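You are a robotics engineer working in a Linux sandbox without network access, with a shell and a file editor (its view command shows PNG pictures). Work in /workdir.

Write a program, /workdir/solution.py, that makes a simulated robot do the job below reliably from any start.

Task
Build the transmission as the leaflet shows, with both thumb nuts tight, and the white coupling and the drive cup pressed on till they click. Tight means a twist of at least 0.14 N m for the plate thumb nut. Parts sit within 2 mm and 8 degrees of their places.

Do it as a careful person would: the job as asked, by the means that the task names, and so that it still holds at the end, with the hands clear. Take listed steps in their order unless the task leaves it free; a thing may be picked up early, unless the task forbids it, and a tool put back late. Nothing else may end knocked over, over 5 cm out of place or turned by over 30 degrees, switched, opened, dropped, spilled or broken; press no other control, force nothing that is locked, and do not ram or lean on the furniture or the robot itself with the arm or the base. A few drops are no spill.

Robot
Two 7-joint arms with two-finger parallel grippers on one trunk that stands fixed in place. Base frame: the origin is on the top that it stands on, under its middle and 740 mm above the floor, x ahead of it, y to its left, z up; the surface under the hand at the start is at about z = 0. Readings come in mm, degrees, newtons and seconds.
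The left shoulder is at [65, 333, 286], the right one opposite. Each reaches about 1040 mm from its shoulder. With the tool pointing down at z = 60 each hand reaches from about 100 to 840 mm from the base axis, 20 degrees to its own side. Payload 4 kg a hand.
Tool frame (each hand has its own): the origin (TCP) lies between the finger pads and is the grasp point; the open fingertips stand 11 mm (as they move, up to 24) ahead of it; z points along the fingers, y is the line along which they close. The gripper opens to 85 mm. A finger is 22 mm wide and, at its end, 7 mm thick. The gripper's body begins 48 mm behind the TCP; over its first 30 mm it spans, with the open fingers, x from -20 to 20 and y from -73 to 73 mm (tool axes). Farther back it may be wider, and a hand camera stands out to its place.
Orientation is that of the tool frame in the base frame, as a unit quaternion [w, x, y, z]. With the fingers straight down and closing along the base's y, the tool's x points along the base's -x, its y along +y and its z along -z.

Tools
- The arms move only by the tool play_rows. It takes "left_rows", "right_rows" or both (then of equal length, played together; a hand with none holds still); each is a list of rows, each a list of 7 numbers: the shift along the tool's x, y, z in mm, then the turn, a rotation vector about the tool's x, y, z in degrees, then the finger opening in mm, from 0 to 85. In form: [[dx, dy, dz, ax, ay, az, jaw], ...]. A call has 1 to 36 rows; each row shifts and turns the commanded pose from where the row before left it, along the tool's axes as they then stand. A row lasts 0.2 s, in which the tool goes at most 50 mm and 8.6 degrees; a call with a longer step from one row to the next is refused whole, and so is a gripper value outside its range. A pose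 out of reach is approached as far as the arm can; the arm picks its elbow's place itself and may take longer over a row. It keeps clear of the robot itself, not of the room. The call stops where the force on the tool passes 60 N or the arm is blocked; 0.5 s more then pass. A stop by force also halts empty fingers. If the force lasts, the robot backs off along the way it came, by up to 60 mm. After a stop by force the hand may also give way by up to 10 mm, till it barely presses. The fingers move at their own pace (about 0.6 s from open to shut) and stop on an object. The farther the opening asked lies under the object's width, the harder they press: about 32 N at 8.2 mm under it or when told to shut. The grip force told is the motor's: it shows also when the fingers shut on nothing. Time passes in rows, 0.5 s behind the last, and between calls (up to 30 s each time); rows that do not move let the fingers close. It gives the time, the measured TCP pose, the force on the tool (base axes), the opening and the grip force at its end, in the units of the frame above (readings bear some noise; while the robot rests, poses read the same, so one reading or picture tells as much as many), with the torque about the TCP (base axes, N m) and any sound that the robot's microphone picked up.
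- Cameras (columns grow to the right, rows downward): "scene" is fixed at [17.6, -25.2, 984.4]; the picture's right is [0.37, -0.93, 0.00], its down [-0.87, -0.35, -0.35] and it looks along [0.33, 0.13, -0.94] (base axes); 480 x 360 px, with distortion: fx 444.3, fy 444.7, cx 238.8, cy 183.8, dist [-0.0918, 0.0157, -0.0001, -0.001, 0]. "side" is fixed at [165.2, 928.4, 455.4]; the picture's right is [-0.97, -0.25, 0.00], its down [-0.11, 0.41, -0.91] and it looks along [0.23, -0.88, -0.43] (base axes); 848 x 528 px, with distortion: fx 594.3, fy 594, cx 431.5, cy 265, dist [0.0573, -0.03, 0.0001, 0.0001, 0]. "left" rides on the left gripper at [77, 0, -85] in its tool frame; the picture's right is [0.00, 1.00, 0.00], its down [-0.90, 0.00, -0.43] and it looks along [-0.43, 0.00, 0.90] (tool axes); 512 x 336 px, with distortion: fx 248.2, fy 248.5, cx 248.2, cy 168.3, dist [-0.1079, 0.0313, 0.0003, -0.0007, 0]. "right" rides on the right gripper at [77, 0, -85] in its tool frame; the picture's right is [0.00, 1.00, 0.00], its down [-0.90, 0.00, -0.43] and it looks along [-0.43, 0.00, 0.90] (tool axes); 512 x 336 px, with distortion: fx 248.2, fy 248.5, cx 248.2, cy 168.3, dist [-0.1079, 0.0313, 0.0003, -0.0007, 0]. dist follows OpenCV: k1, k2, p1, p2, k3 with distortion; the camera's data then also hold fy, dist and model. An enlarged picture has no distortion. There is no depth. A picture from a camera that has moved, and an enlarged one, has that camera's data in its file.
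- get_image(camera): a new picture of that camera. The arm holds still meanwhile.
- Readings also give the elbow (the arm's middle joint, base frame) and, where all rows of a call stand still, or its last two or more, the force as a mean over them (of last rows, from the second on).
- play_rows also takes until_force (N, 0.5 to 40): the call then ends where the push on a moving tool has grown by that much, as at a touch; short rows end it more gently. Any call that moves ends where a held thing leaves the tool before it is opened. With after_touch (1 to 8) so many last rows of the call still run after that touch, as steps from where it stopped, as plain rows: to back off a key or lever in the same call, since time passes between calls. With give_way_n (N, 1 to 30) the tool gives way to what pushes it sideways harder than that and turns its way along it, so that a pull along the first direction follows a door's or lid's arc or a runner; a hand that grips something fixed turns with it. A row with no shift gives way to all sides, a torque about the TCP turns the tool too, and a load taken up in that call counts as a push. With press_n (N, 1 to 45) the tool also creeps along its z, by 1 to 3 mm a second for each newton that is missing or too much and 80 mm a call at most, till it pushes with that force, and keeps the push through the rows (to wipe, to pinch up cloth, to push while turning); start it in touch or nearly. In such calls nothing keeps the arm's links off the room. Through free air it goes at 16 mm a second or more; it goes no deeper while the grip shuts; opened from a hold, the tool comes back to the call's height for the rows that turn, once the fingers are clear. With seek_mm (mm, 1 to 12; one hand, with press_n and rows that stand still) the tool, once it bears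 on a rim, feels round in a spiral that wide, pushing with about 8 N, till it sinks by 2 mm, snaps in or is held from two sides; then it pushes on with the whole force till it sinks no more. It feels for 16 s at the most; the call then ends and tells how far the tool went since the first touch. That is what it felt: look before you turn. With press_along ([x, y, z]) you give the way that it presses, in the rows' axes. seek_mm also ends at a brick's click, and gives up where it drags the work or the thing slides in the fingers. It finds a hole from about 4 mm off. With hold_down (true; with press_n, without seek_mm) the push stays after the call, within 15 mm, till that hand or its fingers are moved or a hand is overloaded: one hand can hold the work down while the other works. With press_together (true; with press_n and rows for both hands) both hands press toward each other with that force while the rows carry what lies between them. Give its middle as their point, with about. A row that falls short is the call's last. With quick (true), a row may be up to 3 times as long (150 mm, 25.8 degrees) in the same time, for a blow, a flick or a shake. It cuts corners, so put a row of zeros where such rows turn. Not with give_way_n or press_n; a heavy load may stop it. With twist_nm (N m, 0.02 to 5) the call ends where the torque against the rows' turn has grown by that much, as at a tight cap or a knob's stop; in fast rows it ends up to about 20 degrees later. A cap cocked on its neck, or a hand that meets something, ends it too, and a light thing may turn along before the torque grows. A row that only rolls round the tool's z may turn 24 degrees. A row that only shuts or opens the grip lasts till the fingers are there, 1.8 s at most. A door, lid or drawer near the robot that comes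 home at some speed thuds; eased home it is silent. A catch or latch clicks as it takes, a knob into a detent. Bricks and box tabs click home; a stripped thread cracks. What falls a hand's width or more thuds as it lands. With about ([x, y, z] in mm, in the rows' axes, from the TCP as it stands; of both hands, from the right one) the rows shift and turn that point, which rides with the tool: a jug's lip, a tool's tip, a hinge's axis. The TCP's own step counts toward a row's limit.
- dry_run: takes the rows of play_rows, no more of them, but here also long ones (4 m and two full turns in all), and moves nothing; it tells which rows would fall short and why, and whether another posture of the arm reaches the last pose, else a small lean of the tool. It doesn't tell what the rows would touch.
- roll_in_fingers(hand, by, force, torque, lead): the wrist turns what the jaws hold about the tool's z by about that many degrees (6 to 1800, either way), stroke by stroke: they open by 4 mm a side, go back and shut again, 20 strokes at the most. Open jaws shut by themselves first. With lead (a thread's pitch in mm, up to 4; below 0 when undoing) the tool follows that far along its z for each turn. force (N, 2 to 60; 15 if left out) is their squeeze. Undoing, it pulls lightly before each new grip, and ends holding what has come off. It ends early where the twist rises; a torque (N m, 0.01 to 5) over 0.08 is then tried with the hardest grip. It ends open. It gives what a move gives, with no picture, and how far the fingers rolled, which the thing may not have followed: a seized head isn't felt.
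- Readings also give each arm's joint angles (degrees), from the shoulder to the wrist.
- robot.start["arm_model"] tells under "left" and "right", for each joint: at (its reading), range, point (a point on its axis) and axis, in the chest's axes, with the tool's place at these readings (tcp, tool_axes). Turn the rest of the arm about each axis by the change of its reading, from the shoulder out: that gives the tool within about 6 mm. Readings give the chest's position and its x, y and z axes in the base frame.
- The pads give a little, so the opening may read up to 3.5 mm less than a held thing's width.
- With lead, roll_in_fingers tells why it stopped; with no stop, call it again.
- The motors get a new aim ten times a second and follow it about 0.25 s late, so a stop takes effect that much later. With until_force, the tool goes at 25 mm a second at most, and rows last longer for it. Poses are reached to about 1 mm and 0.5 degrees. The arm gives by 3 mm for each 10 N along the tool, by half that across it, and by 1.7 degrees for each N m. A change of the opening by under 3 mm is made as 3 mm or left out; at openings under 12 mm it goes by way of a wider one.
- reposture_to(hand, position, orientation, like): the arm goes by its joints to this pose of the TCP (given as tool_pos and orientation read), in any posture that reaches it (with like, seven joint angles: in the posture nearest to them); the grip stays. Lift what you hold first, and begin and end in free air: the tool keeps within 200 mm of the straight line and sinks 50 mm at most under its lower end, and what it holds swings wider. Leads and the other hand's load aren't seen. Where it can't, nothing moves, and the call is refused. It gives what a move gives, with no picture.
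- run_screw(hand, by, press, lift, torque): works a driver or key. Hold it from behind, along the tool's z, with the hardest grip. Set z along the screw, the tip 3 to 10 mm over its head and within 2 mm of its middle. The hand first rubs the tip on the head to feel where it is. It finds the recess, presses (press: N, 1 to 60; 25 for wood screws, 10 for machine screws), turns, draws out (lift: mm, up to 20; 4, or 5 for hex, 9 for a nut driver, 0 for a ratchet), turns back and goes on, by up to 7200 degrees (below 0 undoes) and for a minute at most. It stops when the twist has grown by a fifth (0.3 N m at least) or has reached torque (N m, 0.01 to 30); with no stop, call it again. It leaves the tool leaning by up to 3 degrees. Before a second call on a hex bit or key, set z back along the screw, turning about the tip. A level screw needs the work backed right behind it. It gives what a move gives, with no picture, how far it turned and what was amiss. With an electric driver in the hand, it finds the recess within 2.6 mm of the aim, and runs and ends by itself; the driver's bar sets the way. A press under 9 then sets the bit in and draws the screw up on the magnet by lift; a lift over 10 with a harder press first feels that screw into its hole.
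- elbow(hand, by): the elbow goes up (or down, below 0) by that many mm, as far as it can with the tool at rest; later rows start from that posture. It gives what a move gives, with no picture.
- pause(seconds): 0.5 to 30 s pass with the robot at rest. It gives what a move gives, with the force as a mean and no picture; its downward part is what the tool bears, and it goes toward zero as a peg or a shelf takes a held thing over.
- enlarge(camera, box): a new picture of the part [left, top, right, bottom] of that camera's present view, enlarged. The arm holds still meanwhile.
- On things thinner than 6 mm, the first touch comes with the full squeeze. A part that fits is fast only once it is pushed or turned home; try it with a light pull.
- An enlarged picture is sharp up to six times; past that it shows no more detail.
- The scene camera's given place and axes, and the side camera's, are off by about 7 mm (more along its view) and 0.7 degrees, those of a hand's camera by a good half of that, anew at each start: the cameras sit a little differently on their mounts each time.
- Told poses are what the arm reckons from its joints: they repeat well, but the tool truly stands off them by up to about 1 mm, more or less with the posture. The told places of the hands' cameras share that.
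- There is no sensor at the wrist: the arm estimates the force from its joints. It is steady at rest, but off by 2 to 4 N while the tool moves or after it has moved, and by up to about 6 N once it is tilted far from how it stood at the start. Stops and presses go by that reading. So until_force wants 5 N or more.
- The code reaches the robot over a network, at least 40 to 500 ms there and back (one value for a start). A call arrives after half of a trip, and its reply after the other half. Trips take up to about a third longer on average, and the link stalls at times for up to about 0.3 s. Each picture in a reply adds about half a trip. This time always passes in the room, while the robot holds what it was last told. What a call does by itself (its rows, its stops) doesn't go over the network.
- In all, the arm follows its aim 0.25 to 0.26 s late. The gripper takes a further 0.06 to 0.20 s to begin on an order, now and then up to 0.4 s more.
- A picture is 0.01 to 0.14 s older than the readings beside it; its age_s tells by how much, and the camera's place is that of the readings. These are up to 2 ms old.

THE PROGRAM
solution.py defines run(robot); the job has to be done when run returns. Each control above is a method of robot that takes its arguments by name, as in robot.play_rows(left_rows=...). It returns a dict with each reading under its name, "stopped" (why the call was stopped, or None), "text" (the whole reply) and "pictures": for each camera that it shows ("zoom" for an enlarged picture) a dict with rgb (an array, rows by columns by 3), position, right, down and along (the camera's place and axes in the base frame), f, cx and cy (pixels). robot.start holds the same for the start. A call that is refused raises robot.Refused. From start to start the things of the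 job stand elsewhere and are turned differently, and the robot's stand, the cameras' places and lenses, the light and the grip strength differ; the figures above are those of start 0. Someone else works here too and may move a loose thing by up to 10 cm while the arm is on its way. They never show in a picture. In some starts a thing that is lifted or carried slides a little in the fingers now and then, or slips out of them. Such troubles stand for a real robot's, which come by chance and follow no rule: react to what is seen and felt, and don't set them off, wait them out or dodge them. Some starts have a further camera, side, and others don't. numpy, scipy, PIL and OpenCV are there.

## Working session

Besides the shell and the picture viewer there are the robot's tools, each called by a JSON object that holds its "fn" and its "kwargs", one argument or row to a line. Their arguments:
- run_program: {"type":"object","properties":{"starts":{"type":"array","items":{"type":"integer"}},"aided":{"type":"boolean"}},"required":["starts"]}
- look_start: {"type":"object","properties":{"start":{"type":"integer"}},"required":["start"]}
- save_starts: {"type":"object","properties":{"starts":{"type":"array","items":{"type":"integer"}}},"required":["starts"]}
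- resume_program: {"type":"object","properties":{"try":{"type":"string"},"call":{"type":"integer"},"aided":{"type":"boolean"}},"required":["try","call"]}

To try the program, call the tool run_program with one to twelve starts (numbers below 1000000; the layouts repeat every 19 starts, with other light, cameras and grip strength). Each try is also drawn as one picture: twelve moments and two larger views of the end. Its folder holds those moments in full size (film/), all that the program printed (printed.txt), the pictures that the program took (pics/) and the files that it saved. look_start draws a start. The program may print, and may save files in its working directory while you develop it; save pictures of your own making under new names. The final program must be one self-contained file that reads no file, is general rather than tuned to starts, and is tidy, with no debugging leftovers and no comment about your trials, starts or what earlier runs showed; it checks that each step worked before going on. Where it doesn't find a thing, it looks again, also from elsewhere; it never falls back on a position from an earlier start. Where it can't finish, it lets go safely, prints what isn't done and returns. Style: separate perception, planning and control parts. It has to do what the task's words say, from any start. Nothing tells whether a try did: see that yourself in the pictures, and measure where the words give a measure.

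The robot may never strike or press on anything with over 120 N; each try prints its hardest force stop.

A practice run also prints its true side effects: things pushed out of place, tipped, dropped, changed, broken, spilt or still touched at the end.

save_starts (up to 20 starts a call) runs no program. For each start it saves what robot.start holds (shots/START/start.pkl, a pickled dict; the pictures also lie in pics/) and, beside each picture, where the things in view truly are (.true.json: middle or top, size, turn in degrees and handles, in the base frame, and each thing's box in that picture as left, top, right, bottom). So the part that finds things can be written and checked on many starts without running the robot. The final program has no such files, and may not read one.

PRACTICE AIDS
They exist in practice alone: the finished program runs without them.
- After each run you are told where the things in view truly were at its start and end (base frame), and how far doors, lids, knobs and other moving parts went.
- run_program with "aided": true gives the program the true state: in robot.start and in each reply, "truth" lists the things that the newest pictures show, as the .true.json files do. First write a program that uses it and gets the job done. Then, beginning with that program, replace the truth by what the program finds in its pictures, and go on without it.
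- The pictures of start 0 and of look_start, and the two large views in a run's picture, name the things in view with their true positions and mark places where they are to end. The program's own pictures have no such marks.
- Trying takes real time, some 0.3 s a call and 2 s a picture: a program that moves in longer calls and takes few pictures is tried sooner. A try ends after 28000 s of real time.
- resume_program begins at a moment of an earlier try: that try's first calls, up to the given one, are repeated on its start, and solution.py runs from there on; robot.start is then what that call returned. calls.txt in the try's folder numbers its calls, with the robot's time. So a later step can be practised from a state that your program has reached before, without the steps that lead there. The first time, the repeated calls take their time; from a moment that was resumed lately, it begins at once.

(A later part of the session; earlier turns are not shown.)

```bash
cd /workdir; cat src/e_plan.py src/f_grasp.py
```

```text
# ======================================================================================
# Planning: reach
# ======================================================================================

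class Chain:
    """The kinematics of one arm."""

    def __init__(self, start, hand):
        model, chest = start["arm_model"][hand], np.array(start["chest position"], float)
        self.zero, self.limits = np.array(model["at"], float), np.array(model["range"], float)
        self.points, self.axes = np.array(model["point"]) + chest, unit(np.array(model["axis"], float))
        self.tool = frame(np.array(model["tool_axes"]).T, model["tcp"] + chest)
        self.crosses = [np.cross(np.eye(3), axis) for axis in self.axes]

    def forward(self, joints):
        """The tool's pose, and a point on and the direction of each joint's axis."""
        rotation, offset, points, axes = np.eye(3), np.zeros(3), [], []
        for angle, point, axis, cross in zip(np.radians(joints - self.zero), self.points, self.axes, self.crosses):
            points.append(rotation @ point + offset)
            axes.append(rotation @ axis)
            rotation = rotation @ (np.eye(3) + math.sin(angle) * cross + (1 - math.cos(angle)) * cross @ cross)
            offset = points[-1] - rotation @ point
        return frame(rotation, offset) @ self.tool, np.array(points), np.array(axes)

    def solve(self, pose, near=None):
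        """The joint angles for a tool pose with the elbow up, or None if the joints don't allow it."""
        wrist = pose[:3, 3] - WRIST_LENGTH * pose[:3, 2] - self.points[1]
        if not 230 < np.linalg.norm(wrist) < 735:
            return None
        if near is None:
            azimuth = math.degrees(math.atan2(wrist[1], wrist[0])) * self.axes[0][2]
            near = np.array([azimuth, 30, 0, 100, 0, 50, 0])
            near[6] = heading(inverse(self.forward(near)[0]) @ pose) * np.sign(self.axes[6] @ self.tool[:3, 2])
        joints = np.array(near, float)
        for _ in range(25):
            now, points, axes = self.forward(joints)
            error = np.r_[pose[:3, 3] - now[:3, 3],
                          300 * Rotation.from_matrix(pose[:3, :3] @ now[:3, :3].T).as_rotvec(),
                          -300 * math.radians(joints[2])]
            if abs(error).max() < 0.3:
                joints = (joints + 180) % 360 - 180
                return joints if self.margin(joints) > 0 else None
            slope = np.vstack([np.cross(axes, now[:3, 3] - points).T, 300 * axes.T, 300 * np.eye(7)[2]])
            step = np.linalg.solve(slope.T @ slope + 50 * np.eye(7), slope.T @ error)
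            joints += np.degrees(step / max(1, abs(step).max() / 0.5))
        return None

    def margin(self, joints):
        """How far the joints are from their ends, from a stretched elbow and from a straight wrist."""
        ends = np.minimum(joints - self.limits[:, 0], self.limits[:, 1] - joints) - (5, 5, 5, 2.5, 5, 4, 12)
        return min(ends.min(), joints[3] - 18, abs(joints[5]) - 9)


# ======================================================================================
# Planning: free room and routes
# ======================================================================================

PARKED = np.array([0.0, -10, 0, 68, 0, 62, 0])
PIN_RADIUS = 3.8  # studs and shafts are so thin that they would pass between the points of the hand
AMPLE_ROOM, LEAST_ROOM = 18.0, 10.0  # round the arm on its way
TRAVEL_HEIGHT = 100.0  # of the lowest point of hand and load; the finished transmission is lower


def arm_solids(chain, joints):
    """An arm at rest, as the other one has to keep clear of it."""
    tool, points, _ = chain.forward(joints)
    bones = ((points[1], points[3], 60), (points[3], points[5], 58), (points[5], tool[:3, 3], 80))
    return [post(radius, -50, np.linalg.norm(end - start) + 40, along(start, end)) for start, end, radius in bones]


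def rough_place(tool):
    return *np.round(tool[:3, 3] / 20), *np.round(40 * tool[:3, 1:3].ravel())


class Room:
    """The free room of one arm, with one loose part or one slot's part left out."""

    def __init__(self, scene, hand, chain, other_arm, without=None):
        self.chain, self.column, self.failed = chain, COLUMNS[hand], scene.failed
        walls = [box((-900, -2000, -800), (2000, scene.right, 2000)), box((-900, scene.left, -800), (2000, 2000, 2000)),
                 box((scene.far + 20, -2000, -800), (2000, 2000, 2000))]
        self.hard = walls + other_arm + [solid for solid in scene.fixtures() if solid is not self.column]
        self.ground = scene.mats + [box((-900, -2000, -50), (2000, 2000, 0))]
        self.built, self.barred = scene.assembly(without), set()
        self.things = [part for part in scene.loose if part is not without] + scene.clutter + scene.leads
        self.pins = np.array([apply(solid.pose, (x, y, z)) for solid in self.built + self.things
                              for x, y, radius, z0, z1 in solid.shape.cylinders if radius < PIN_RADIUS
                              for z in (z0 + radius, z1 - radius)])

    def link_gap(self, postures):
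        """How far the arm's links stay from everything, over several postures."""
        joints = np.array([self.chain.forward(posture) for posture in postures], dtype=object)
        tools, points = np.stack(joints[:, 0]), np.stack(joints[:, 1])
        flange = tools[:, :3, 3] - 190 * tools[:, :3, 2]
        upper = np.linspace(points[:, 1], points[:, 3], 9)[2:].reshape(-1, 3)
        lower = np.vstack([np.linspace(points[:, 3], points[:, 5], 8), np.linspace(points[:, 5], flange, 4)]).reshape(-1, 3)
        return min(gap(np.vstack([upper, lower]), self.hard + self.ground + self.built + self.things, 54),
                   gap(lower, [self.column], 50))

    def hand_cost(self, tool, opening, width):
        """A price for how near the hand comes to things on its way down and as it shuts; None if too near."""
        spread = apply(tool, hand_points(opening))
        closing = np.vstack([spread, apply(tool, hand_points(width))])
        if gap(closing, self.ground + self.built) < 0.8:
            return None
        if gap(self.pins, [Solid(finger_shape(jaw), tool) for jaw in (opening, width)]) < PIN_RADIUS:
            return None
        swept = np.vstack([closing] + [spread + (0, 0, rise) for rise in (14, 35, 70)])
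        things, hard = gap(swept, self.things), gap(swept, self.hard + [self.column])
        if things < 1.5 or hard < 8 or gap(swept, self.built) < 0.8:
            return None
        repeats = sum((tool[:3, 1] @ other[:3, 1]) ** 8 for other in self.failed
                      if np.linalg.norm((tool - other)[:3, 3]) < 20)
        return max(0, 8 - things) / 2.5 + max(0, 30 - hard) / 8 + 3 * repeats

    def worth_trying(self, tool, width):
        """A quick test: the fingertips are over the ground, and the arm hasn't failed to stand about there."""
        tips = grid((-PAD_HALF_WIDTH, PAD_HALF_WIDTH), (-width / 2 - 8, width / 2 + 8), [fingertip(width)])
        return rough_place(tool) not in self.barred and gap(apply(tool, tips), self.ground) > 0.8

    def posture(self, tool, near=None):
        """The joint angles for a tool pose and a price for them, or None if the arm can't stand so."""
        joints = self.chain.solve(tool, near)
        if joints is None or (room := self.link_gap([joints])) < 5:
            self.barred.add(rough_place(tool))
            return None
        return joints, max(0, 14 - self.chain.margin(joints)) / 5 + max(0, 30 - room) / 10

    def everything(self):
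        return self.hard + [self.column] + self.ground + self.built + self.things

    def stand(self, tool, outline):
        """The joint angles for a tool pose in free air, or None."""
        found = self.posture(tool) if gap(apply(tool, outline), self.everything()) > 10 else None
        return found[0] if found else None

    def hand_gap(self, postures, outline):
        """How far the points of hand and load stay from everything, over several postures."""
        tools = [self.chain.forward(posture)[0] for posture in postures]
        return gap(np.vstack([apply(tool, outline) for tool in tools]), self.everything())

    def passable(self, start, end, outline, room):
        """Whether the straight way between two postures leaves room for arm, hand and load."""
        postures = np.linspace(start, end, math.ceil(abs(end - start).max() / 5) + 2)
        at_ends = min(self.hand_gap([start, end], outline), self.link_gap([start, end]))
        return min(self.hand_gap(postures, outline), self.link_gap(postures)) > min(room, at_ends - 2)

    def detours(self, start, end, outline):
        """Postures over and inward of the straight way between two others."""
        vias = [PARKED]
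        for share, rise in itertools.product((0.5, 0, 1), (60, 150, 260)):
            between = start + share * (end - start)
            tool = shift(z=rise) @ self.chain.forward(between)[0]
            inward = (330, 0.55 * self.column.pose[1, 3], tool[2, 3]) - tool[:3, 3]
            for pull in (0, 0.5, 1):
                found = self.posture(shift(*(pull * inward)) @ tool, between)
                vias += [found[0]] if found and found[1] < 3 else []
        return [via for via in vias if self.hand_gap([via], outline) > 20]

    def route(self, start, end, outline):
        """The postures by which the arm gets from one to another: with ample room if it can, else with less."""
        if self.passable(start, end, outline, AMPLE_ROOM):
            return [end]
        nodes = [start, *self.detours(start, end, outline), end]
        free = cache(lambda a, b, room: self.passable(nodes[a], nodes[b], outline, room))
        ways = [list(itertools.pairwise((0, *via, len(nodes) - 1))) for count in (0, 1, 2)
                for via in itertools.permutations(range(1, len(nodes) - 1), count)]
        ways.sort(key=lambda legs: sum(20 + abs(nodes[a] - nodes[b])[:6].max() for a, b in legs))
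        for room, legs in itertools.product((AMPLE_ROOM, LEAST_ROOM), ways):
            if all(free(*leg, room) for leg in (legs[0], *legs[::-1])):
                return [nodes[b] for _, b in legs]
        raise NoWay("there is no free way for the arm")


# ======================================================================================
# Planning: where to look from
# ======================================================================================

def camera_at(camera, position, tilt=0.0, yaw=180.0):
    """The tool's pose, fingers down, that puts its camera at a position."""
    facing = turn("z", yaw) @ turn("y", tilt) @ TOOL_DOWN
    return shift(*(position - (facing @ camera.mount)[:3, 3])) @ facing


def survey_poses(hand, camera):
    """Poses from which a hand's camera sees its half of the table."""
    side = np.sign(COLUMNS[hand].pose[1, 3])
    return [camera_at(camera, (x, side * y, 420), tilt)
            for x, y, tilt in ((460, 330, 13), (460, 110, 13), (300, 110, 0), (310, 330, 0))]


def search_poses(camera, place):
    """Poses from which a hand's camera sees the surroundings of a place, from several sides."""
    return [camera_at(camera, apply(shift(*place[:2]) @ turn("z", yaw), (-85, 0, 320)), 0, yaw)
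            for yaw in (180, 100, 260, 20, 140, 220, 60, 300)]


def calibration_poses(hand, base):
    """Poses that show the base from several sides and distances."""
    side = np.sign(COLUMNS[hand].pose[1, 3])
    return [shift(base[0, 3] + off, base[1, 3] + 0.7 * off, z) @ turn("z", 180 + side * yaw) @ TOOL_DOWN
            for yaw, off, z in ((-90, 0, 135), (0, 0, 200), (0, 30, 135), (0, -40, 135), (90, 0, 135), (170, 0, 135))]


def lookouts(room, camera, hover, outline, riders, hiders, points):
    """Two poses near a hover pose from which the camera shows points well, and from different sides."""
    middle, choices = points.mean(0), []
    upright = frame(Rotation.align_vectors([(0, 0, -1)], [hover[:3, 2]])[0].as_matrix() @ hover[:3, :3], hover[:3, 3])
    offsets = [(0, 0)] + [(reach * math.cos(a), reach * math.sin(a))
                          for reach in (45, 75, 110) for a in np.radians(range(0, 360, 30))]
    for (pose, worth), offset in itertools.product(((hover, 1), (shift(z=30) @ upright, 0.5)), offsets):
        tool = shift(*offset) @ pose
        shown = camera.would_show(points, tool, hiders + [Solid(rider.shape, tool @ rider.pose) for rider in riders])
        choices.append((worth * shown ** 2 / (1 + math.hypot(*offset) / 200), tool))
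    chosen = []
    for _ in range(2):
        def merit(choice):
            rays = [unit((tool @ camera.mount)[:3, 3] - middle) for tool in (choice[1], *chosen)]
            return choice[0] * min(angle_between(*rays), 22) if chosen else choice[0]

        free = (tool for _, tool in sorted(choices, key=merit, reverse=True) if room.stand(tool, outline) is not None)
        chosen += itertools.islice(free, 1)
    if len(chosen) < 2:
        raise NoWay("there is no place to look from")
    return chosen[::-1]


# ======================================================================================
# Planning: grips and transfers
# ======================================================================================

HANDY = (250, 0, 0)   # the place that both hands reach best
DRAGS = (24, 48, 80)  # how far a part may be drawn at a time


@dataclass(eq=False)
class Grip:
    tool: np.ndarray  # in the part's frame
    width: float
    tilt: float
    cost: float


def pad_places(tilt):
    """Where a part's axis may leave the pads: how far beside their middle, and how far behind their tips."""
    if abs(tilt) < 22:
        return [(0, 0)]
    cos, sin, places = math.cos(math.radians(tilt)) + 1e-9, math.sin(math.radians(tilt)), []
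    for depth in (3.5, 5.5, 8, 11.5, 15):  # by which the pads' leading corner passes the axis
        beside = min(depth / cos, 2 * PAD_HALF_WIDTH)
        places.append((math.copysign(1, tilt) * (beside - PAD_HALF_WIDTH), (depth - beside * cos) / abs(sin)))
    return places


@cache
def grips(kind):
    """The ways to hold a kind of part, the best first."""
    if kind is PLATE:
        return [Grip(shift(x) @ turn("z", way) @ TOOL_DOWN @ shift(z=-fingertip(56) - rise), 56, 0, rise + abs(x) / 5)
                for x in (0, 30, -30) for rise in (0, 2, 4) for way in (0, 180)]
    found = []
    tilts = (0, 5, -5, 10, -10, 15, -15, 22, -22, 30, -30, 40, -40, 50, -50, 60, -60, 75, -75, 90, -90)
    for (rank, (z0, z1, width)), tilt, share in itertools.product(enumerate(kind.zones), tilts, (1, 0.7, 1.5)):
        tip, axis = fingertip(width), grid([0], [0], np.arange(z0, z1, 0.25) + 0.125)
        lowest = z1 - min(share * kind.hold, z1 - z0)
        for beside, behind in pad_places(tilt):
            tool = shift(z=lowest) @ turn("y", tilt) @ TOOL_DOWN @ shift(beside, 0, behind - tip)
            local = apply(inverse(tool), axis)
            depth = np.minimum(PAD_HALF_WIDTH - abs(local[:, 0]), tip - local[:, 2])
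            contact = 0.25 * (depth > 0).sum()
            if contact < 0.55 * kind.hold or depth.max() < 2.4 or share > 1 and not tilt:
                continue
            cost = abs(tilt) / (12 if tilt > 0 else 8) + 4 * max(0, 1 - contact / kind.hold) + 1.5 * rank
            cost += max(0, min(6, kind.hold) - depth.max()) / 3 + 0.2 * (share > 1)
            found.append(Grip(tool, width, tilt, cost))
            if not kind.reversible and 30 <= abs(tilt) <= 60:
                found.append(Grip(shift(z=z0 + z1) @ turn("x", 180) @ tool, width, 180 - abs(tilt), cost + 6))
    clear = [grip for grip in found if kind.shape.distance(apply(grip.tool, hand_points(grip.width + 3))).min() > 0]
    return sorted(clear, key=lambda grip: grip.cost)


def fall(kind, tilt):
    """How far over the table a kind may be let go with a lean. Only squat parts may fall a little."""
    return 0 if kind.height > 22 or kind is PLATE else 3 if tilt else 6


@cache
def righting_grips(kind):
    """The grips with which a kind can be stood on the table."""
    return [grip for grip in grips(kind)
            if abs(grip.tilt) <= 60 and apply(grip.tool, hand_points(grip.width + 8))[:, 2].min() > 1 - fall(kind, 0)]


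@dataclass(eq=False)
class Stance:
    """How the hand stands at a part's pose, and over it."""
    part: np.ndarray
    opening: float
    rise: float
    joints: np.ndarray
    cost: float


@dataclass(eq=False)
class Transfer:
    """Which hand takes which part, and how. Without a slot, the part is only moved for a better grip."""
    hand: str
    part: Part
    grip: Grip
    pick: Stance
    place: Stance
    slot: Slot
    cost: float


def spins(pose, kind):
    """The poses that a part can't be told from, as far as they offer a grip from above."""
    if kind is PLATE:
        return [pose]
    ends = [end for end in (pose, end_for_end(pose, kind)) if lean(end) < 105] if kind.reversible else [pose]
    return [spun_like(end, turn("y", -90) if lean(end) > 10 else np.eye(4)) @ turn("z", angle)
            for end in ends for angle in range(0, 360, 15)]


def alike(part, model):
    """Of the poses that a part can't be told from, the one that is turned most like a model."""
    pose = part.pose
    if part.kind is PLATE:
        return pose
    if part.kind.reversible and pose[:3, 2] @ model[:3, 2] < 0:
        pose = end_for_end(pose, part.kind)
    return spun_like(pose, model)


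def centred(pose, grip):
    """A part's pose in the tool's frame, after the pads have pushed it into their middle."""
    planned = inverse(grip.tool)
    error = untwist(pose @ grip.tool)
    return twist(error * (1, 0, 1, 0, 1, 0)) @ planned


def best_stance(room, kind, poses, grip, openings, near, mouth=0.0):
    """The cheapest way to stand at one of a part's poses with a grip, or None."""
    best = None
    for pose in poses:
        tool = pose @ grip.tool
        if lean(tool) < 88 or not room.worth_trying(tool, grip.width) or (found := room.posture(tool)) is None:
            continue
        joints, cost = found
        cost += abs(joints[6] - near[6]) / 250 + (180 - lean(tool)) / 40
        if best and cost >= best.cost:
            continue
        costs = [(price + 0.7 * k, opening) for k, opening in enumerate(openings)
                 if (price := room.hand_cost(tool, opening, grip.width)) is not None]
        lowest = min(apply(tool, hand_points(openings[0]))[:, 2].min(), Solid(kind.shape, pose).corners()[:, 2].min())
        rise = max(TRAVEL_HEIGHT - lowest, mouth + 25 - pose[2, 3])
        if costs and (above := room.posture(shift(z=rise) @ tool, joints)):
            cost += min(costs)[0] + above[1] / 2
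            if best is None or cost < best.cost:
                best = Stance(pose, min(costs)[1], rise, above[0], cost)
    return best


def free_spots(scene, most=4):
    """Bare places on the table or a mat, far from other things and within easy reach."""
    places = grid(np.arange(140, 460, 20), np.arange(-300, 301, 20), [0])
    around = scene.floor(places[:, None] + circle(26, 0)[::8, :3])
    places[:, 2] = scene.floor(places)
    room = np.min([solid.distance(places + (0, 0, 3)) for solid in scene.obstacles()], 0)
    room[np.ptp(around, axis=1) > 0] = 0
    worth, spots = np.minimum(room, 50) - np.linalg.norm((places - HANDY) / (12, 25, 4), axis=1), []
    for k in np.argsort(-worth):
        if room[k] > 24 and all(np.linalg.norm(places[k] - spot) > 70 for spot in spots):
            spots.append(places[k])
    return [shift(*spot) for spot in spots[:most]]


def resting_poses(kind, scene, tilt):
    """The poses in which a kind may be let go at free spots, to rest with a lean."""
    pose = turn("y", tilt) @ shift(*-kind.shape.middle)
    pose = shift(z=fall(kind, tilt) - apply(pose, kind.shape.edges[:, :3])[:, 2].min()) @ pose
    poses = [spot @ turn("z", way) @ pose for spot in free_spots(scene) for way in range(0, 360, 30)]
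    return [pose @ turn("z", spin) for pose in poses for spin in (0, 180)[:1 + bool(tilt)]
            if gap(apply(pose, kind.shape.edges[::3, :3]), scene.obstacles()) > 5]


def plan_transfer(scene, slot, rooms, postures, busy):
    """The cheapest transfer of a loose part into a slot. Where there is none, one to a free spot that brings
    it nearer to upright or within better reach, or else None. rooms(hand, part) gives an arm's free room."""
    kind, seat = slot.kind, shift(z=slot.kind.drop) @ slot.pose(scene.base)
    parts, rooms = scene.at_hand(kind), cache(rooms)
    if not parts:
        raise Trouble(f"no {kind.name} is in sight")

    def pick_at(pose, grip, hand, part):
        openings = [min(grip.width + extra, FULL_OPENING) for extra in (16, 9)]
        return best_stance(rooms(hand, part), kind, spins(pose, kind), grip, openings, postures[hand])

    @cache
    def pick_with(grip, hand, part):
        return pick_at(part.pose, grip, hand, part)

    def leads_on(pose):
        return any(pick_at(pose, grip, hand, parts[0]) for grip in righting_grips(kind) for hand in postures)

    def cheapest(choices, targets, goal):
        best = None
        for grip, hand, part in itertools.product(choices, postures, parts):
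            cost = grip.cost + 1.5 * (hand != busy)
            if best and cost + 1.5 >= best.cost:
                continue
            pick = pick_with(grip, hand, part)
            if pick is None or best and cost + pick.cost >= best.cost:
                continue
            place = best_stance(rooms(hand, part), kind, targets, grip, [grip.width + 8], pick.joints, slot.mouth)
            if place and (best is None or cost + pick.cost + place.cost < best.cost):
                best = Transfer(hand, part, grip, pick, place, goal, cost + pick.cost + place.cost)
        return best

    plan = cheapest([grip for grip in grips(kind) if abs(grip.tilt) <= kind.most_tilt], spins(seat, kind), slot)
    plan = plan or cheapest(grips(kind), resting_poses(kind, scene, 0), None)
    for tilt in kind.rests:
        if not plan and 35 < tilt < min(100, max(lean(part.pose) for part in parts) + 20):
            plan = cheapest(grips(kind), list(filter(leads_on, resting_poses(kind, scene, tilt))), None)
    return plan


@dataclass(eq=False)
class Visit:
    """Which hand goes to a part, and how it meets it: to one in a slot, or to a loose one that it draws some way."""
    hand: str
    grip: Grip
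    place: Stance
    slot: Slot = None
    way: np.ndarray = None


def fingertips_on(height, tilt=0):
    """The shut fingers, standing on something of a height; with a tilt, on their lower corner."""
    corner = shift(PAD_HALF_WIDTH * np.sign(tilt), 0, -fingertip(0))
    return Grip(shift(z=height) @ turn("y", tilt) @ TOOL_DOWN @ corner, 0, tilt, 0)


def plan_visit(scene, slot, rooms, postures, busy):
    """The cheapest way to stand straight over a slot's part: round a nut, with shut fingers
    on cup or coupling, and well clear of anything else."""
    kind, visits = slot.kind, []
    grip, opening = fingertips_on(kind.height if kind in FASTENED else TRAVEL_HEIGHT - slot.z), 0
    if kind is NUT:
        grip, opening = grips(NUT)[0], grips(NUT)[0].width + 8
    for hand, joints in postures.items():
        if place := best_stance(rooms(hand, slot), kind, spins(slot.pose(scene.base), kind), grip, [opening], joints):
            visits.append(Visit(hand, grip, place, slot))
    if not visits:
        raise Trouble(f"the {slot.name} is out of reach")
    return min(visits, key=lambda visit: visit.place.cost + 2.5 * (visit.hand != busy))


def ways_out(scene, part):
    """The shifts that take a part into no other thing, in the order of the free room that they give it."""
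    rims, found = apply(part.pose, part.shape.edges[::3, :3]), []
    others = [solid for solid in scene.obstacles() if solid is not part]
    limits = [min(gap(rims, [solid]), 2) - 2 for solid in others]
    for way in np.vstack([length * circle(1, 0)[:, :3] for length in DRAGS]):
        swept = np.vstack([rims + share * way for share in (0.2, 0.45, 0.7, 1)])
        if all(gap(swept, [solid]) > limit for solid, limit in zip(others, limits)):
            room = sum(min(gap(rims + way, [solid]), solid.shape.size / 3) for solid in others)
            found.append((room - math.dist(part.middle + way, HANDY) / 10 - np.linalg.norm(way) / 8, way))
    return [way for _, way in sorted(found, key=lambda entry: -entry[0])]


def drag_holds(part, way):
    """The places at which fingertips can draw a part along, each with their tilt. A plate has pockets to hook into."""
    if part.kind is PLATE:
        pockets = apply(part.pose, grid(sorted(POCKETS, key=abs), [0], [PLATE_THICKNESS]))
        return list(itertools.product(pockets, (25, -25)))
    columns = [part.middle + ahead * unit(way) + grid(span(6, 3), span(6, 3), span(30, 1)) for ahead in (0, 4, 8)]
    tops = [(*column.mean(0)[:2], column[part.distance(column) < 1, 2].max(initial=0)) for column in columns]
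    return list(itertools.product(tops, (0, 25)))


def plan_drag(scene, part, rooms, postures):
    """How to draw a part that can't be gripped toward free room, under the shut fingertips."""
    for way, hand in itertools.product(ways_out(scene, part)[:8], postures):
        room = rooms(hand, part)
        for spot, tilt in drag_holds(part, way):
            grip, poses = fingertips_on(0, tilt), [shift(*spot) @ turn("z", angle) for angle in range(0, 360, 15)]
            place = best_stance(room, part.kind, poses, grip, [0], postures[hand])
            if place and best_stance(room, part.kind, [shift(*way) @ place.part], grip, [0], place.joints):
                return Visit(hand, grip, place, way=way)
    raise Trouble(f"the {part.kind.name} is out of reach")
```

```bash
cd /workdir; cat src/g_arm.py; cat dev/t_debug.py; cat dev/rp.py
```

```text
# ======================================================================================
# Control: one arm
# ======================================================================================

TOUCH = 6.0  # N; the least push that the arm tells from its own friction


class Link:
    """The calls to the robot, the newest readings and the sounds heard lately."""

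    def __init__(self, robot):
        self.robot, self.readings, self.heard = robot, dict(robot.start), ""

    def call(self, control, **arguments):
        try:
            reply = getattr(self.robot, control)(**arguments)
        except self.robot.Refused as refusal:
            raise NoWay(f"{control} was refused: {refusal}") from None
        self.readings.update(reply)
        self.heard += str(reply.get("heard") or "")
        return reply


class Arm:
    """One arm. Its moves are reckoned from the commanded pose, about which friction scatters the true one."""

    def __init__(self, link, hand):
        self.link, self.hand = link, hand
        start = link.robot.start
        self.chain, self.camera = Chain(start, hand), Camera(start["pictures"][hand], self.told)
        self.aim, self.samples = self.pose, 1
        self.jaw = min(self.opening, FULL_OPENING)
        self.load = None  # the held part, with its pose in the tool's frame

    def reading(self, name):
        return np.array(self.link.readings[f"{self.hand}_{name}"], float)

    @property
    def told(self):
        rotation = Rotation.from_quat(np.roll(self.reading("orientation"), -1))
        return frame(rotation.as_matrix(), self.reading("tool_pos"))

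    @property
    def pose(self):
        return shift(*self.camera.bias) @ self.told

    @property
    def joints(self):
        return self.reading("joint angles")

    @property
    def opening(self):
        return float(self.reading("grip_width"))

    def riders(self, tool=np.eye(4)):
        """The fingers and the held part."""
        fingers = Solid(finger_shape(self.opening), tool)
        return [fingers, part_at(self.load.kind, tool @ self.load.pose)] if self.load else [fingers]

    def outline(self):
        """Points on the hand and the held part, in the tool's frame."""
        points = [hand_points(round(min(self.opening, FULL_OPENING)))[::4]]
        points += [apply(self.load.pose, self.load.shape.edges[::5, :3])] if self.load else []
        return np.vstack(points)

    def arrive(self, goal=None):
        """Averages the measured pose into the commanded one; without a goal, the two are taken to agree."""
        if goal is None or np.linalg.norm((self.pose - goal)[:3, 3]) > 2:
            self.aim, self.samples = self.pose, 1
        else:
            self.samples = min(self.samples + 1, 5)
            self.aim = goal @ twist(untwist(inverse(goal) @ self.pose) / self.samples)

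    def play(self, rows, **options):
        rows = [[float(value) for value in row] + [float(self.jaw)] for row in rows]
        return self.link.call("play_rows", **{f"{self.hand}_rows": rows}, **options)

    def move(self, goal, stride=40.0, **options):
        """Goes straight to a pose. Returns why the move was stopped, or None."""
        whole = untwist(inverse(self.aim) @ goal)
        count = max(1, math.ceil(max(np.linalg.norm(whole[:3]) / stride, np.linalg.norm(whole[3:]) / 8)))
        poses = [twist(whole * k / count) for k in range(count + 1)]
        rows = [untwist(inverse(a) @ b) for a, b in zip(poses, poses[1:])]
        stops = (self.play(rows[first:first + 36], **options)["stopped"] for first in range(0, count, 36))
        stopped = next(filter(None, stops), None)
        self.arrive(None if stopped else goal)
        return stopped

    def go(self, goal, stride=40.0):
        """Goes straight to a pose through free air."""
        if stopped := self.move(goal, stride):
            raise Trouble(f"the {self.hand} arm was stopped: {stopped}")

    def rise(self, height, stride=25.0):
        self.go(shift(z=height) @ self.aim, stride)

    def clear(self):
        """Goes straight up till the hand and its load are over everything on the table."""
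        height = TRAVEL_HEIGHT - apply(self.aim, self.outline())[:, 2].min()
        if height > 1:
            self.rise(height, 15)

    def feel(self, goal, stride=2.0):
        """Goes straight to a pose, or till it touches something. Returns whether it did."""
        return bool(self.move(goal, stride, until_force=TOUCH))

    def press(self, force, rows=np.zeros((3, 6)), **options):
        """Pushes straight down with a force through the rows."""
        reply = self.play(rows, press_n=force, press_along=(-self.pose[2, :3]).tolist(), **options)
        self.arrive()
        return reply

    def swing(self, goal, joints):
        """Goes to a pose by the joints."""
        quaternion = np.roll(Rotation.from_matrix(goal[:3, :3]).as_quat(), 1)
        reply = self.link.call("reposture_to", hand=self.hand, position=(goal[:3, 3] - self.camera.bias).tolist(),
                               orientation=quaternion.tolist(), like=joints.tolist())
        self.samples = 1
        self.arrive(goal)
        if reply["stopped"]:
            raise Trouble(f"the {self.hand} arm was stopped: {reply['stopped']}")

    def roll(self, degrees, torque):
        """Screws what is between the fingers on. Returns whether it got tight."""
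        reply = self.link.call("roll_in_fingers", hand=self.hand, by=degrees, force=15, torque=torque, lead=PITCH)
        self.arrive()
        if reply["stopped"] and "torque asked" not in reply["stopped"]:
            raise Trouble(f"the turning was stopped: {reply['stopped']}")
        return bool(reply["stopped"])

    def set_jaw(self, opening):
        self.jaw = min(max(opening, 0.0), FULL_OPENING)
        self.play([np.zeros(6)])

    def picture(self, box, see_load=False):
        reply = self.link.call("enlarge", camera=self.hand, box=[int(round(value)) for value in box])
        self.camera.learn(reply["pictures"]["zoom"], self.told)
        view = View(reply["pictures"]["zoom"], self.camera)
        view.blockers = self.riders(view.tool)[:1 if see_load else None]
        return view

    def look_at(self, points, see_load=False):
        return self.picture(self.camera.box_around(points, self.pose), see_load)


# ======================================================================================
# Control: both arms, travel and looking round
# ======================================================================================

SURVEY_BOXES = ((80, 0, 256, 116), (240, 0, 416, 116), (80, 104, 256, 220), (240, 104, 416, 220))


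class Crew:
    """Both arms, of which one works while the other is parked."""

    def __init__(self, robot, scene):
        self.link, self.scene = Link(robot), scene
        self.arms = {hand: Arm(self.link, hand) for hand in COLUMNS}
        self.busy = None

    def room(self, hand, without=None):
        other = next(arm for arm in self.arms.values() if arm.hand != hand)
        return Room(self.scene, hand, self.arms[hand].chain, arm_solids(other.chain, PARKED), without)

    def postures(self):
        return {hand: arm.joints if hand == self.busy else PARKED for hand, arm in self.arms.items()}

    def begin(self):
        """Lifts both hands high over the table and parks the right one."""
        for arm in self.arms.values():
            arm.rise(max(0, 330 - arm.aim[2, 3]))
        self.swing(self.arms["right"], PARKED)
        self.busy = "left"

    def engage(self, hand):
        if self.busy != hand:
            self.park()
        self.busy = hand
        return self.arms[hand]

    def park(self):
        if self.busy:
            arm = self.arms[self.busy]
            self.travel(arm, arm.chain.forward(PARKED)[0], PARKED)
        self.busy = None

    def swing(self, arm, joints, goal=None, splits=2):
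        """Goes straight in the joints' space, in two halves where the whole way is refused."""
        goal, start = arm.chain.forward(joints)[0] if goal is None else goal, arm.joints
        try:
            arm.swing(goal, joints)
        except NoWay:
            if not splits:
                raise
            self.swing(arm, (start + joints) / 2, None, splits - 1)
            self.swing(arm, joints, goal, splits - 1)

    def travel(self, arm, goal, joints):
        *vias, _ = self.room(arm.hand).route(arm.joints, joints, arm.outline())
        for via in vias:
            self.swing(arm, via)
        if abs(joints - arm.joints).max() < 25:
            arm.go(goal, 30)
        else:
            self.swing(arm, joints, goal)

    def visit(self, arm, poses):
        """Goes to each of the poses that the arm can get to, and yields there."""
        for pose in poses:
            joints = self.room(arm.hand).stand(pose, arm.outline())
            if joints is not None:
                with contextlib.suppress(NoWay):
                    self.travel(arm, pose, joints)
                    yield pose

    def survey(self, hand, poses):
        arm = self.engage(hand)
        arm.set_jaw(FULL_OPENING)
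        return [arm.picture(box) for _ in self.visit(arm, poses) for box in SURVEY_BOXES]

    def sides(self, place):
        """The hand that can best look at a place from three sides, and its poses."""
        choices = {}
        for hand, arm in self.arms.items():
            room, poses = self.room(hand), search_poses(arm.camera, place)
            choices[hand] = [pose for pose in poses if room.stand(pose, hand_points(FULL_OPENING)) is not None][:3]
        return max(choices.items(), key=lambda choice: (len(choice[1]), choice[0] == self.busy))

    def survey_round(self, place):
        return self.survey(*self.sides(place))

    def close_up(self, points):
        hand, poses = self.sides(points.mean(0))
        arm = self.engage(hand)
        return [arm.look_at(points) for _ in self.visit(arm, poses)]

    def look(self, arm, hover, points):
        """Two close views of points, from poses near a hover pose."""
        scene = self.scene
        hiders = [solid for solid in scene.fixtures() + scene.loose if solid.distance(points.mean(0)) > 5]
        poses = lookouts(self.room(arm.hand), arm.camera, hover, arm.outline(), arm.riders(), hiders, points)
        views = [arm.look_at(points) for _ in self.visit(arm, poses)]
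        if len(views) < len(poses):
            raise NoWay("there is no free way to a place to look from")
        return views

# ---- development harness ----
import pickle, time, sys, os, base64, zlib
np.set_printoptions(precision=2, suppress=True, linewidth=200)
DBG = dict(n=0, calls=0, link=None, log=[])
def _t(): return DBG['link'].readings.get('t', 0) if DBG['link'] else 0
def say(*a): print(f'[{DBG["calls"]} t{_t():.0f}]', *a, flush=True)
def _p(T): return f'{T[:3,3]} lean {lean(T):.1f} hd {heading(T):.1f}'
_call = Link.call
def call(self, control, **a):
    DBG['link'] = self; DBG['calls'] += 1
    try: r = _call(self, control, **a)
    except Trouble as e:
        say('REFUSED', e); raise
    h = a.get('hand') or a.get('camera') or ('left' if 'left_rows' in a else 'right')
    if r.get('heard') or (r.get('stopped') and 'until_force' not in a) or control == 'roll_in_fingers': say('  ..', control, r.get('fingers rolled', ''), r.get('heard') or '', str(r.get('stopped'))[:90])
    if control != 'enlarge':
        o = {k: v for k, v in a.items() if k not in ('left_rows', 'right_rows', 'hand', 'like', 'orientation', 'position', 'press_along')}
        rows = a.get(h + '_rows')
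        extra = {k: v for k, v in r.items() if not k.startswith(('left', 'right', 'chest')) and k not in ('t', 'text', 'pictures', 'truth', 'arm_model') and v is not None}
        DBG['log'].append(f"{DBG['calls']} t{_t():.1f} {control} {h} {np.sum(rows,0)[:6] if rows else ''} {rows[0][6] if rows else ''} {o} -> {np.array(r[h+'_tool_pos'])} F{np.array(r[h+'_ft_force'])} M{np.array(r[h+'_ft_torque'])} w{r[h+'_grip_width']} {extra}")
    return r
Link.call = call
def _tr(name, p):
    T = DBG['link'].readings.get('truth') or []
    c = [t for t in T if 'centre' in t and np.linalg.norm(np.array(t['centre']) - p) < 12]
    return ' '.join(f"truth[{t['name']} d{p - np.array(t['centre'])} tilt{t.get('tilt')}]" for t in c)
def _keep(v): return dict(mount=v.camera.mount, jpg=cv2.imencode('.png', v.rgb)[1], f=v.focal, centre=v.centre, told=v.told, corr=v.camera.correction, wood=v.camera.wood, blockers=v.blockers)
def _save(tag, views, items, args=None):
    DBG['n'] += 1; ims = []
    for v in views[:4]:
        im = v.rgb.copy()
        for sh, pose, col, hid in items:
            if pose is None: continue
            p, _, _ = v.outline(sh, pose, hid)
            for x, y in v.project(p): im[int(round(y)), int(round(x))] = col
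        ims.append(cv2.resize(im, (512, 336)))
    cv2.imwrite(f'd{DBG["n"]:03d}_{tag}.jpg', np.hstack(ims)[..., ::-1], [cv2.IMWRITE_JPEG_QUALITY, 92])
    if args is not None: pickle.dump(dict(views=[_keep(v) for v in views], args=args), open(f'd{DBG["n"]:03d}_{tag}.pkl', 'wb'))
    return f'd{DBG["n"]:03d}'
def _plain(o):
    if isinstance(o, Part): return ('part', o.kind.name, o.pose, o.score)
    if isinstance(o, Solid): return ('solid', o.shape.boxes, o.shape.cylinders, o.pose)
    if isinstance(o, Scene): return ('scene', {k: _plain(v) for k, v in o.__dict__.items()})
    if isinstance(o, Slot): return ('slot', o.name, {k: v for k, v in o.__dict__.items() if k not in ('kind', 'host')})
    if isinstance(o, Kind): return ('kind', o.name)
    if isinstance(o, View): return ('view', _keep(o))
    if isinstance(o, list): return [_plain(x) for x in o]
    return o
def _unplain(o):
    K = {k.name: k for k in (*ROUND_KINDS, PLATE, BASE)}
    if isinstance(o, list): return [_unplain(x) for x in o]
    if not (isinstance(o, tuple) and isinstance(o[0], str)): return o
    if o[0] == 'part': return part_at(K[o[1]], o[2], o[3])
    if o[0] == 'solid': return Solid(Shape(boxes=o[1], cylinders=o[2]), o[3])
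    if o[0] == 'scene': return Scene(**{k: _unplain(v) for k, v in o[1].items()})
    if o[0] == 'slot':
        s = [s for s in leaflet_steps() if s.name == o[1]][0]
        for k in o[2]:
            if k not in ('x', 'z', 'mouth'): setattr(s, k, o[2][k])
        return s
    if o[0] == 'kind': return K[o[1]]
    return o
_keep0 = _keep
def _keep(v): d = _keep0(v); d['blockers'] = _plain(list(d['blockers'])); return d
_seat = find_seat
def found_quiet(): return sys._getframe(3).f_code.co_name == 'find_in_empty_slots'
G, M = (0, 255, 0), (255, 0, 255)
def wrap(name):
    def deco(after):
        f = globals()[name]
        def g(*a, **k):
            t0 = time.process_time(); before = _plain([x for x in a if not (isinstance(x, list) and x and isinstance(x[0], View)) and not callable(x) and not isinstance(x, Camera)])
            r = f(*a, **k); after(r, before, f'{time.process_time()-t0:.1f}s', *a); return r
        globals()[name] = g
    return deco
@wrap('find_again')
def _(r, b, dt, part, views, scene):
    say('  again', part.kind.name, _save('again', views, [(part.shape, r and r.pose, G, ())], b), dt, r and f'{_p(r.pose)} moved {r.middle - part.middle} s{r.score:.2f} {_tr(0, r.middle)}')
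@wrap('find_base_again')
def _(r, b, dt, views, scene, *more):
    say('  base', _save('base', views, [(BASE.shape, r and r.pose, G, ())], b), dt, r and f'{_p(r.pose)} moved {(r.pose - scene.base)[:3,3]} s{r.score:.2f}')
@wrap('find_seat')
def _(r, b, dt, slot, views, scene):
    if len(views) > 2: say('  seat', _save('seat', views[-1:], [(BASE.shape, r @ inverse(slot.pose(np.eye(4))), G, ())], b), 'vs base', (r - slot.pose(scene.base))[:3, 3], 'alone', (_seat(slot, views[-1:], scene) - r)[:3, 3])
@wrap('find_in_hand')
def _(r, b, dt, kind, expected, tool, views, *more):
    d = inverse(tool) @ r.pose; e = inverse(tool) @ expected
    say('  hand', _save('hand', views, [(kind.shape, expected, M, ()), (kind.shape, r.pose, G, ())], b), dt, 'foot', d[:3, 3], 'change', (d - e)[:3, 3], untwist(d @ inverse(e))[3:], f's{r.score:.2f}')
@wrap('find_in_slot')
def _(r, b, dt, slot, views, scene):
    if found_quiet(): return
    say('  slot', _save('slot', views, [(slot.kind.shape, r.pose, G, ())], b), dt, slot.kind.name, 'misfit', np.array(misfit(r, slot.pose(scene.base))), f's{r.score:.2f} {_tr(0, r.middle)}')
@wrap('plan_transfer')
def _(r, b, dt, scene, slot, *more):
    if r is None: return say('NO PLAN', slot.name, dt)
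    say('PLAN', slot.name, dt, r.hand, 'from', r.part.middle, f'lean {lean(r.part.pose):.0f} tilt {r.grip.tilt} w {r.grip.width} open {r.pick.opening} cost {r.cost:.1f}', '' if r.slot else 'RELAY')
@wrap('calibrate')
def _(r, b, dt, camera, views, *more):
    say('  cal', _save('cal', views, [(BASE.shape, r, G, ())]), len(views), _p(r), untwist(camera.correction), 'mount', camera.mount[:3,3], 'bias', camera.bias)
@wrap('still_there')
def _(r, b, dt, part, views, last, hiders):
    say('  there', r, f'{part.pose[:3,3]} {agreement(part.shape, part.pose, [last], hiders):.2f}/{agreement(part.shape, part.pose, views, hiders):.2f}', _save('there', [last], [(part.shape, part.pose, G, ())], b))
@wrap('plan_drag')
def _(r, b, dt, scene, part, *more):
    say('DRAG', part.kind.name, dt, r.hand, part.middle, r.way, r.grip.tilt)
@wrap('plan_visit')
def _(r, b, dt, scene, slot, *more):
    say('VISIT', slot.name, dt, r.hand)
@wrap('look_over')
def _(r, b, dt, scene, views, *more):
    DBG['n'] += 1
    old = [x[2][:3, 3] for x in b[0][1]['loose']]
    new = [p for p in scene.loose if all(np.linalg.norm(p.pose[:3, 3] - o) > 4 for o in old)]
    say('  over', f'd{DBG["n"]:03d}', dt, len(views), 'views; missing', [k.name for k in (*ROUND_KINDS, PLATE) if scene.missing(k)], 'new', ' '.join(f"{p.kind.name} {p.middle.round()} L{lean(p.pose):.0f} s{p.score:.2f} {'T' if _tr(0, p.middle) else ''};" for p in new))
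    pickle.dump(dict(views=[_keep(v) for v in views], args=b), open(f'd{DBG["n"]:03d}_over.pkl', 'wb'))
_over = Handling.over
def over(self, seat):
    r = _over(self, seat)
    if DBG.get('lastover') != DBG['calls']: say('  touch', self.kind.name, f'over {r:.1f}', (self.arm.pose @ self.arm.load.pose - seat)[:2, 3], 'F', self.arm.reading('ft_force'))
    DBG['lastover'] = DBG['calls']
    return r
Handling.over = over
_step = Job.step
def step(self, slot):
    c = self.crew
    st = dict(scene=_plain(self.scene), busy=c.busy, calls=DBG['calls'], start={k: v for k, v in DBG['start'].items() if k in ('arm_model', 'chest position')},
              arms={h: dict(corr=a.camera.correction, wood=a.camera.wood, pairs=a.camera.pairs, lens={k: v for k, v in a.camera.lens.items() if k != 'rgb'}, jaw=a.jaw) for h, a in c.arms.items()})
    pickle.dump(st, open(f'state{DBG["calls"]:04d}.pkl', 'wb'))
    try: return _step(self, slot)
    except Trouble as e:
        DBG.setdefault('troubles', []).append(f'{DBG["calls"]}:{slot.name}:{str(e)[:70]}'); raise
Job.step = step
_run = run
def run(robot):
    try:
        DBG['start'] = robot.start
        if STATE:
            st = pickle.loads(zlib.decompress(base64.b64decode(STATE))); DBG['calls'] = st['calls']
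            robot.start.update(st['start'])
            robot.start['pictures'] = {h: dict(a['lens'], rgb=np.zeros((336, 512, 3), np.uint8)) for h, a in st['arms'].items()}
            job = Job(robot); job.scene.__dict__.update(_unplain(st['scene']).__dict__); job.crew.busy = st['busy']; DBG['link'] = job.crew.link
            for h, a in job.crew.arms.items():
                d = st['arms'][h]; a.camera.correction, a.camera.wood, a.camera.pairs, a.jaw = d['corr'], d['wood'], d['pairs'][:-1], d['jaw']
                T, C = d['pairs'][-1]; a.camera.learn(dict(right=C[:3,0], down=C[:3,1], along=C[:3,2], position=C[:3,3]), T); a.arrive()
            try: job.build()
            except (Trouble, GiveUp) as e: print('Giving up', e)
            job.finish()
        else: _run(robot)
    finally:
        print(' ' * 2500); print('TROUBLES', len(DBG.get('troubles', [])), DBG.get('troubles', [])[:8], f'cpu {time.process_time():.0f}')
        open('log.txt', 'w').write('\n'.join(DBG['log']) + '\n')
# replay helpers: load debug pkls
import sys, pickle, glob, os, time
sys.path.insert(0,'/tmp')
_src=''.join(open(f).read() for f in sorted(glob.glob('/workdir/src/*.py')))
_dbg=open('/workdir/dev/t_debug.py').read()
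_dbg=_dbg[_dbg.index('def _plain'):_dbg.index('_keep0 =')]
open('/tmp/sol_all.py','w').write(_src+_dbg.replace('_plain','plain').replace('_unplain','unplain'))
from sol_all import *
import sol_all
np.set_printoptions(precision=2,suppress=True,linewidth=180)
class Cam:
    def __init__(s,d): s.correction,s.wood,s.mount=d['corr'],d['wood'],d['mount']
def view(d):
    t=d['told']; v=View(dict(rgb=cv2.imdecode(d['jpg'],1),f=d['f'],cx=d['centre'][0],cy=d['centre'][1],right=t[:3,0],down=t[:3,1],along=t[:3,2],position=t[:3,3]),Cam(d),unplain(d['blockers']))
    return v
def load(pat):
    f=sorted(glob.glob(pat if pat.endswith(('pkl','pk')) else '/workdir/runs/'+pat+'*.pkl'))[-1]
    o=pickle.load(open(f,'rb')); args=unplain(o['args'])
    args=[view(a[1]) if isinstance(a,tuple) and a[0]=='view' else a for a in args]
    return [view(d) for d in o['views']], args
def draw(v,items,hid=()):
    im=v.rgb.copy()
    for sh,pose,col in items:
        for x,y in v.project(v.outline(sh,pose,hid)[0]): im[int(round(y)),int(round(x))]=col
    return cv2.resize(im,(512,336))
def montage(ims,cols=3,name='/tmp/a.png'):
    ims=list(ims)
    while len(ims)%cols: ims.append(np.zeros_like(ims[0]))
    cv2.imwrite(name,np.vstack([np.hstack(ims[k:k+cols]) for k in range(0,len(ims),cols)])[...,::-1])
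def pp(p): return None if p is None else f'{p.kind.name} {p.middle.round(1)} L{lean(p.pose):.0f} s{p.score:.2f}'
```

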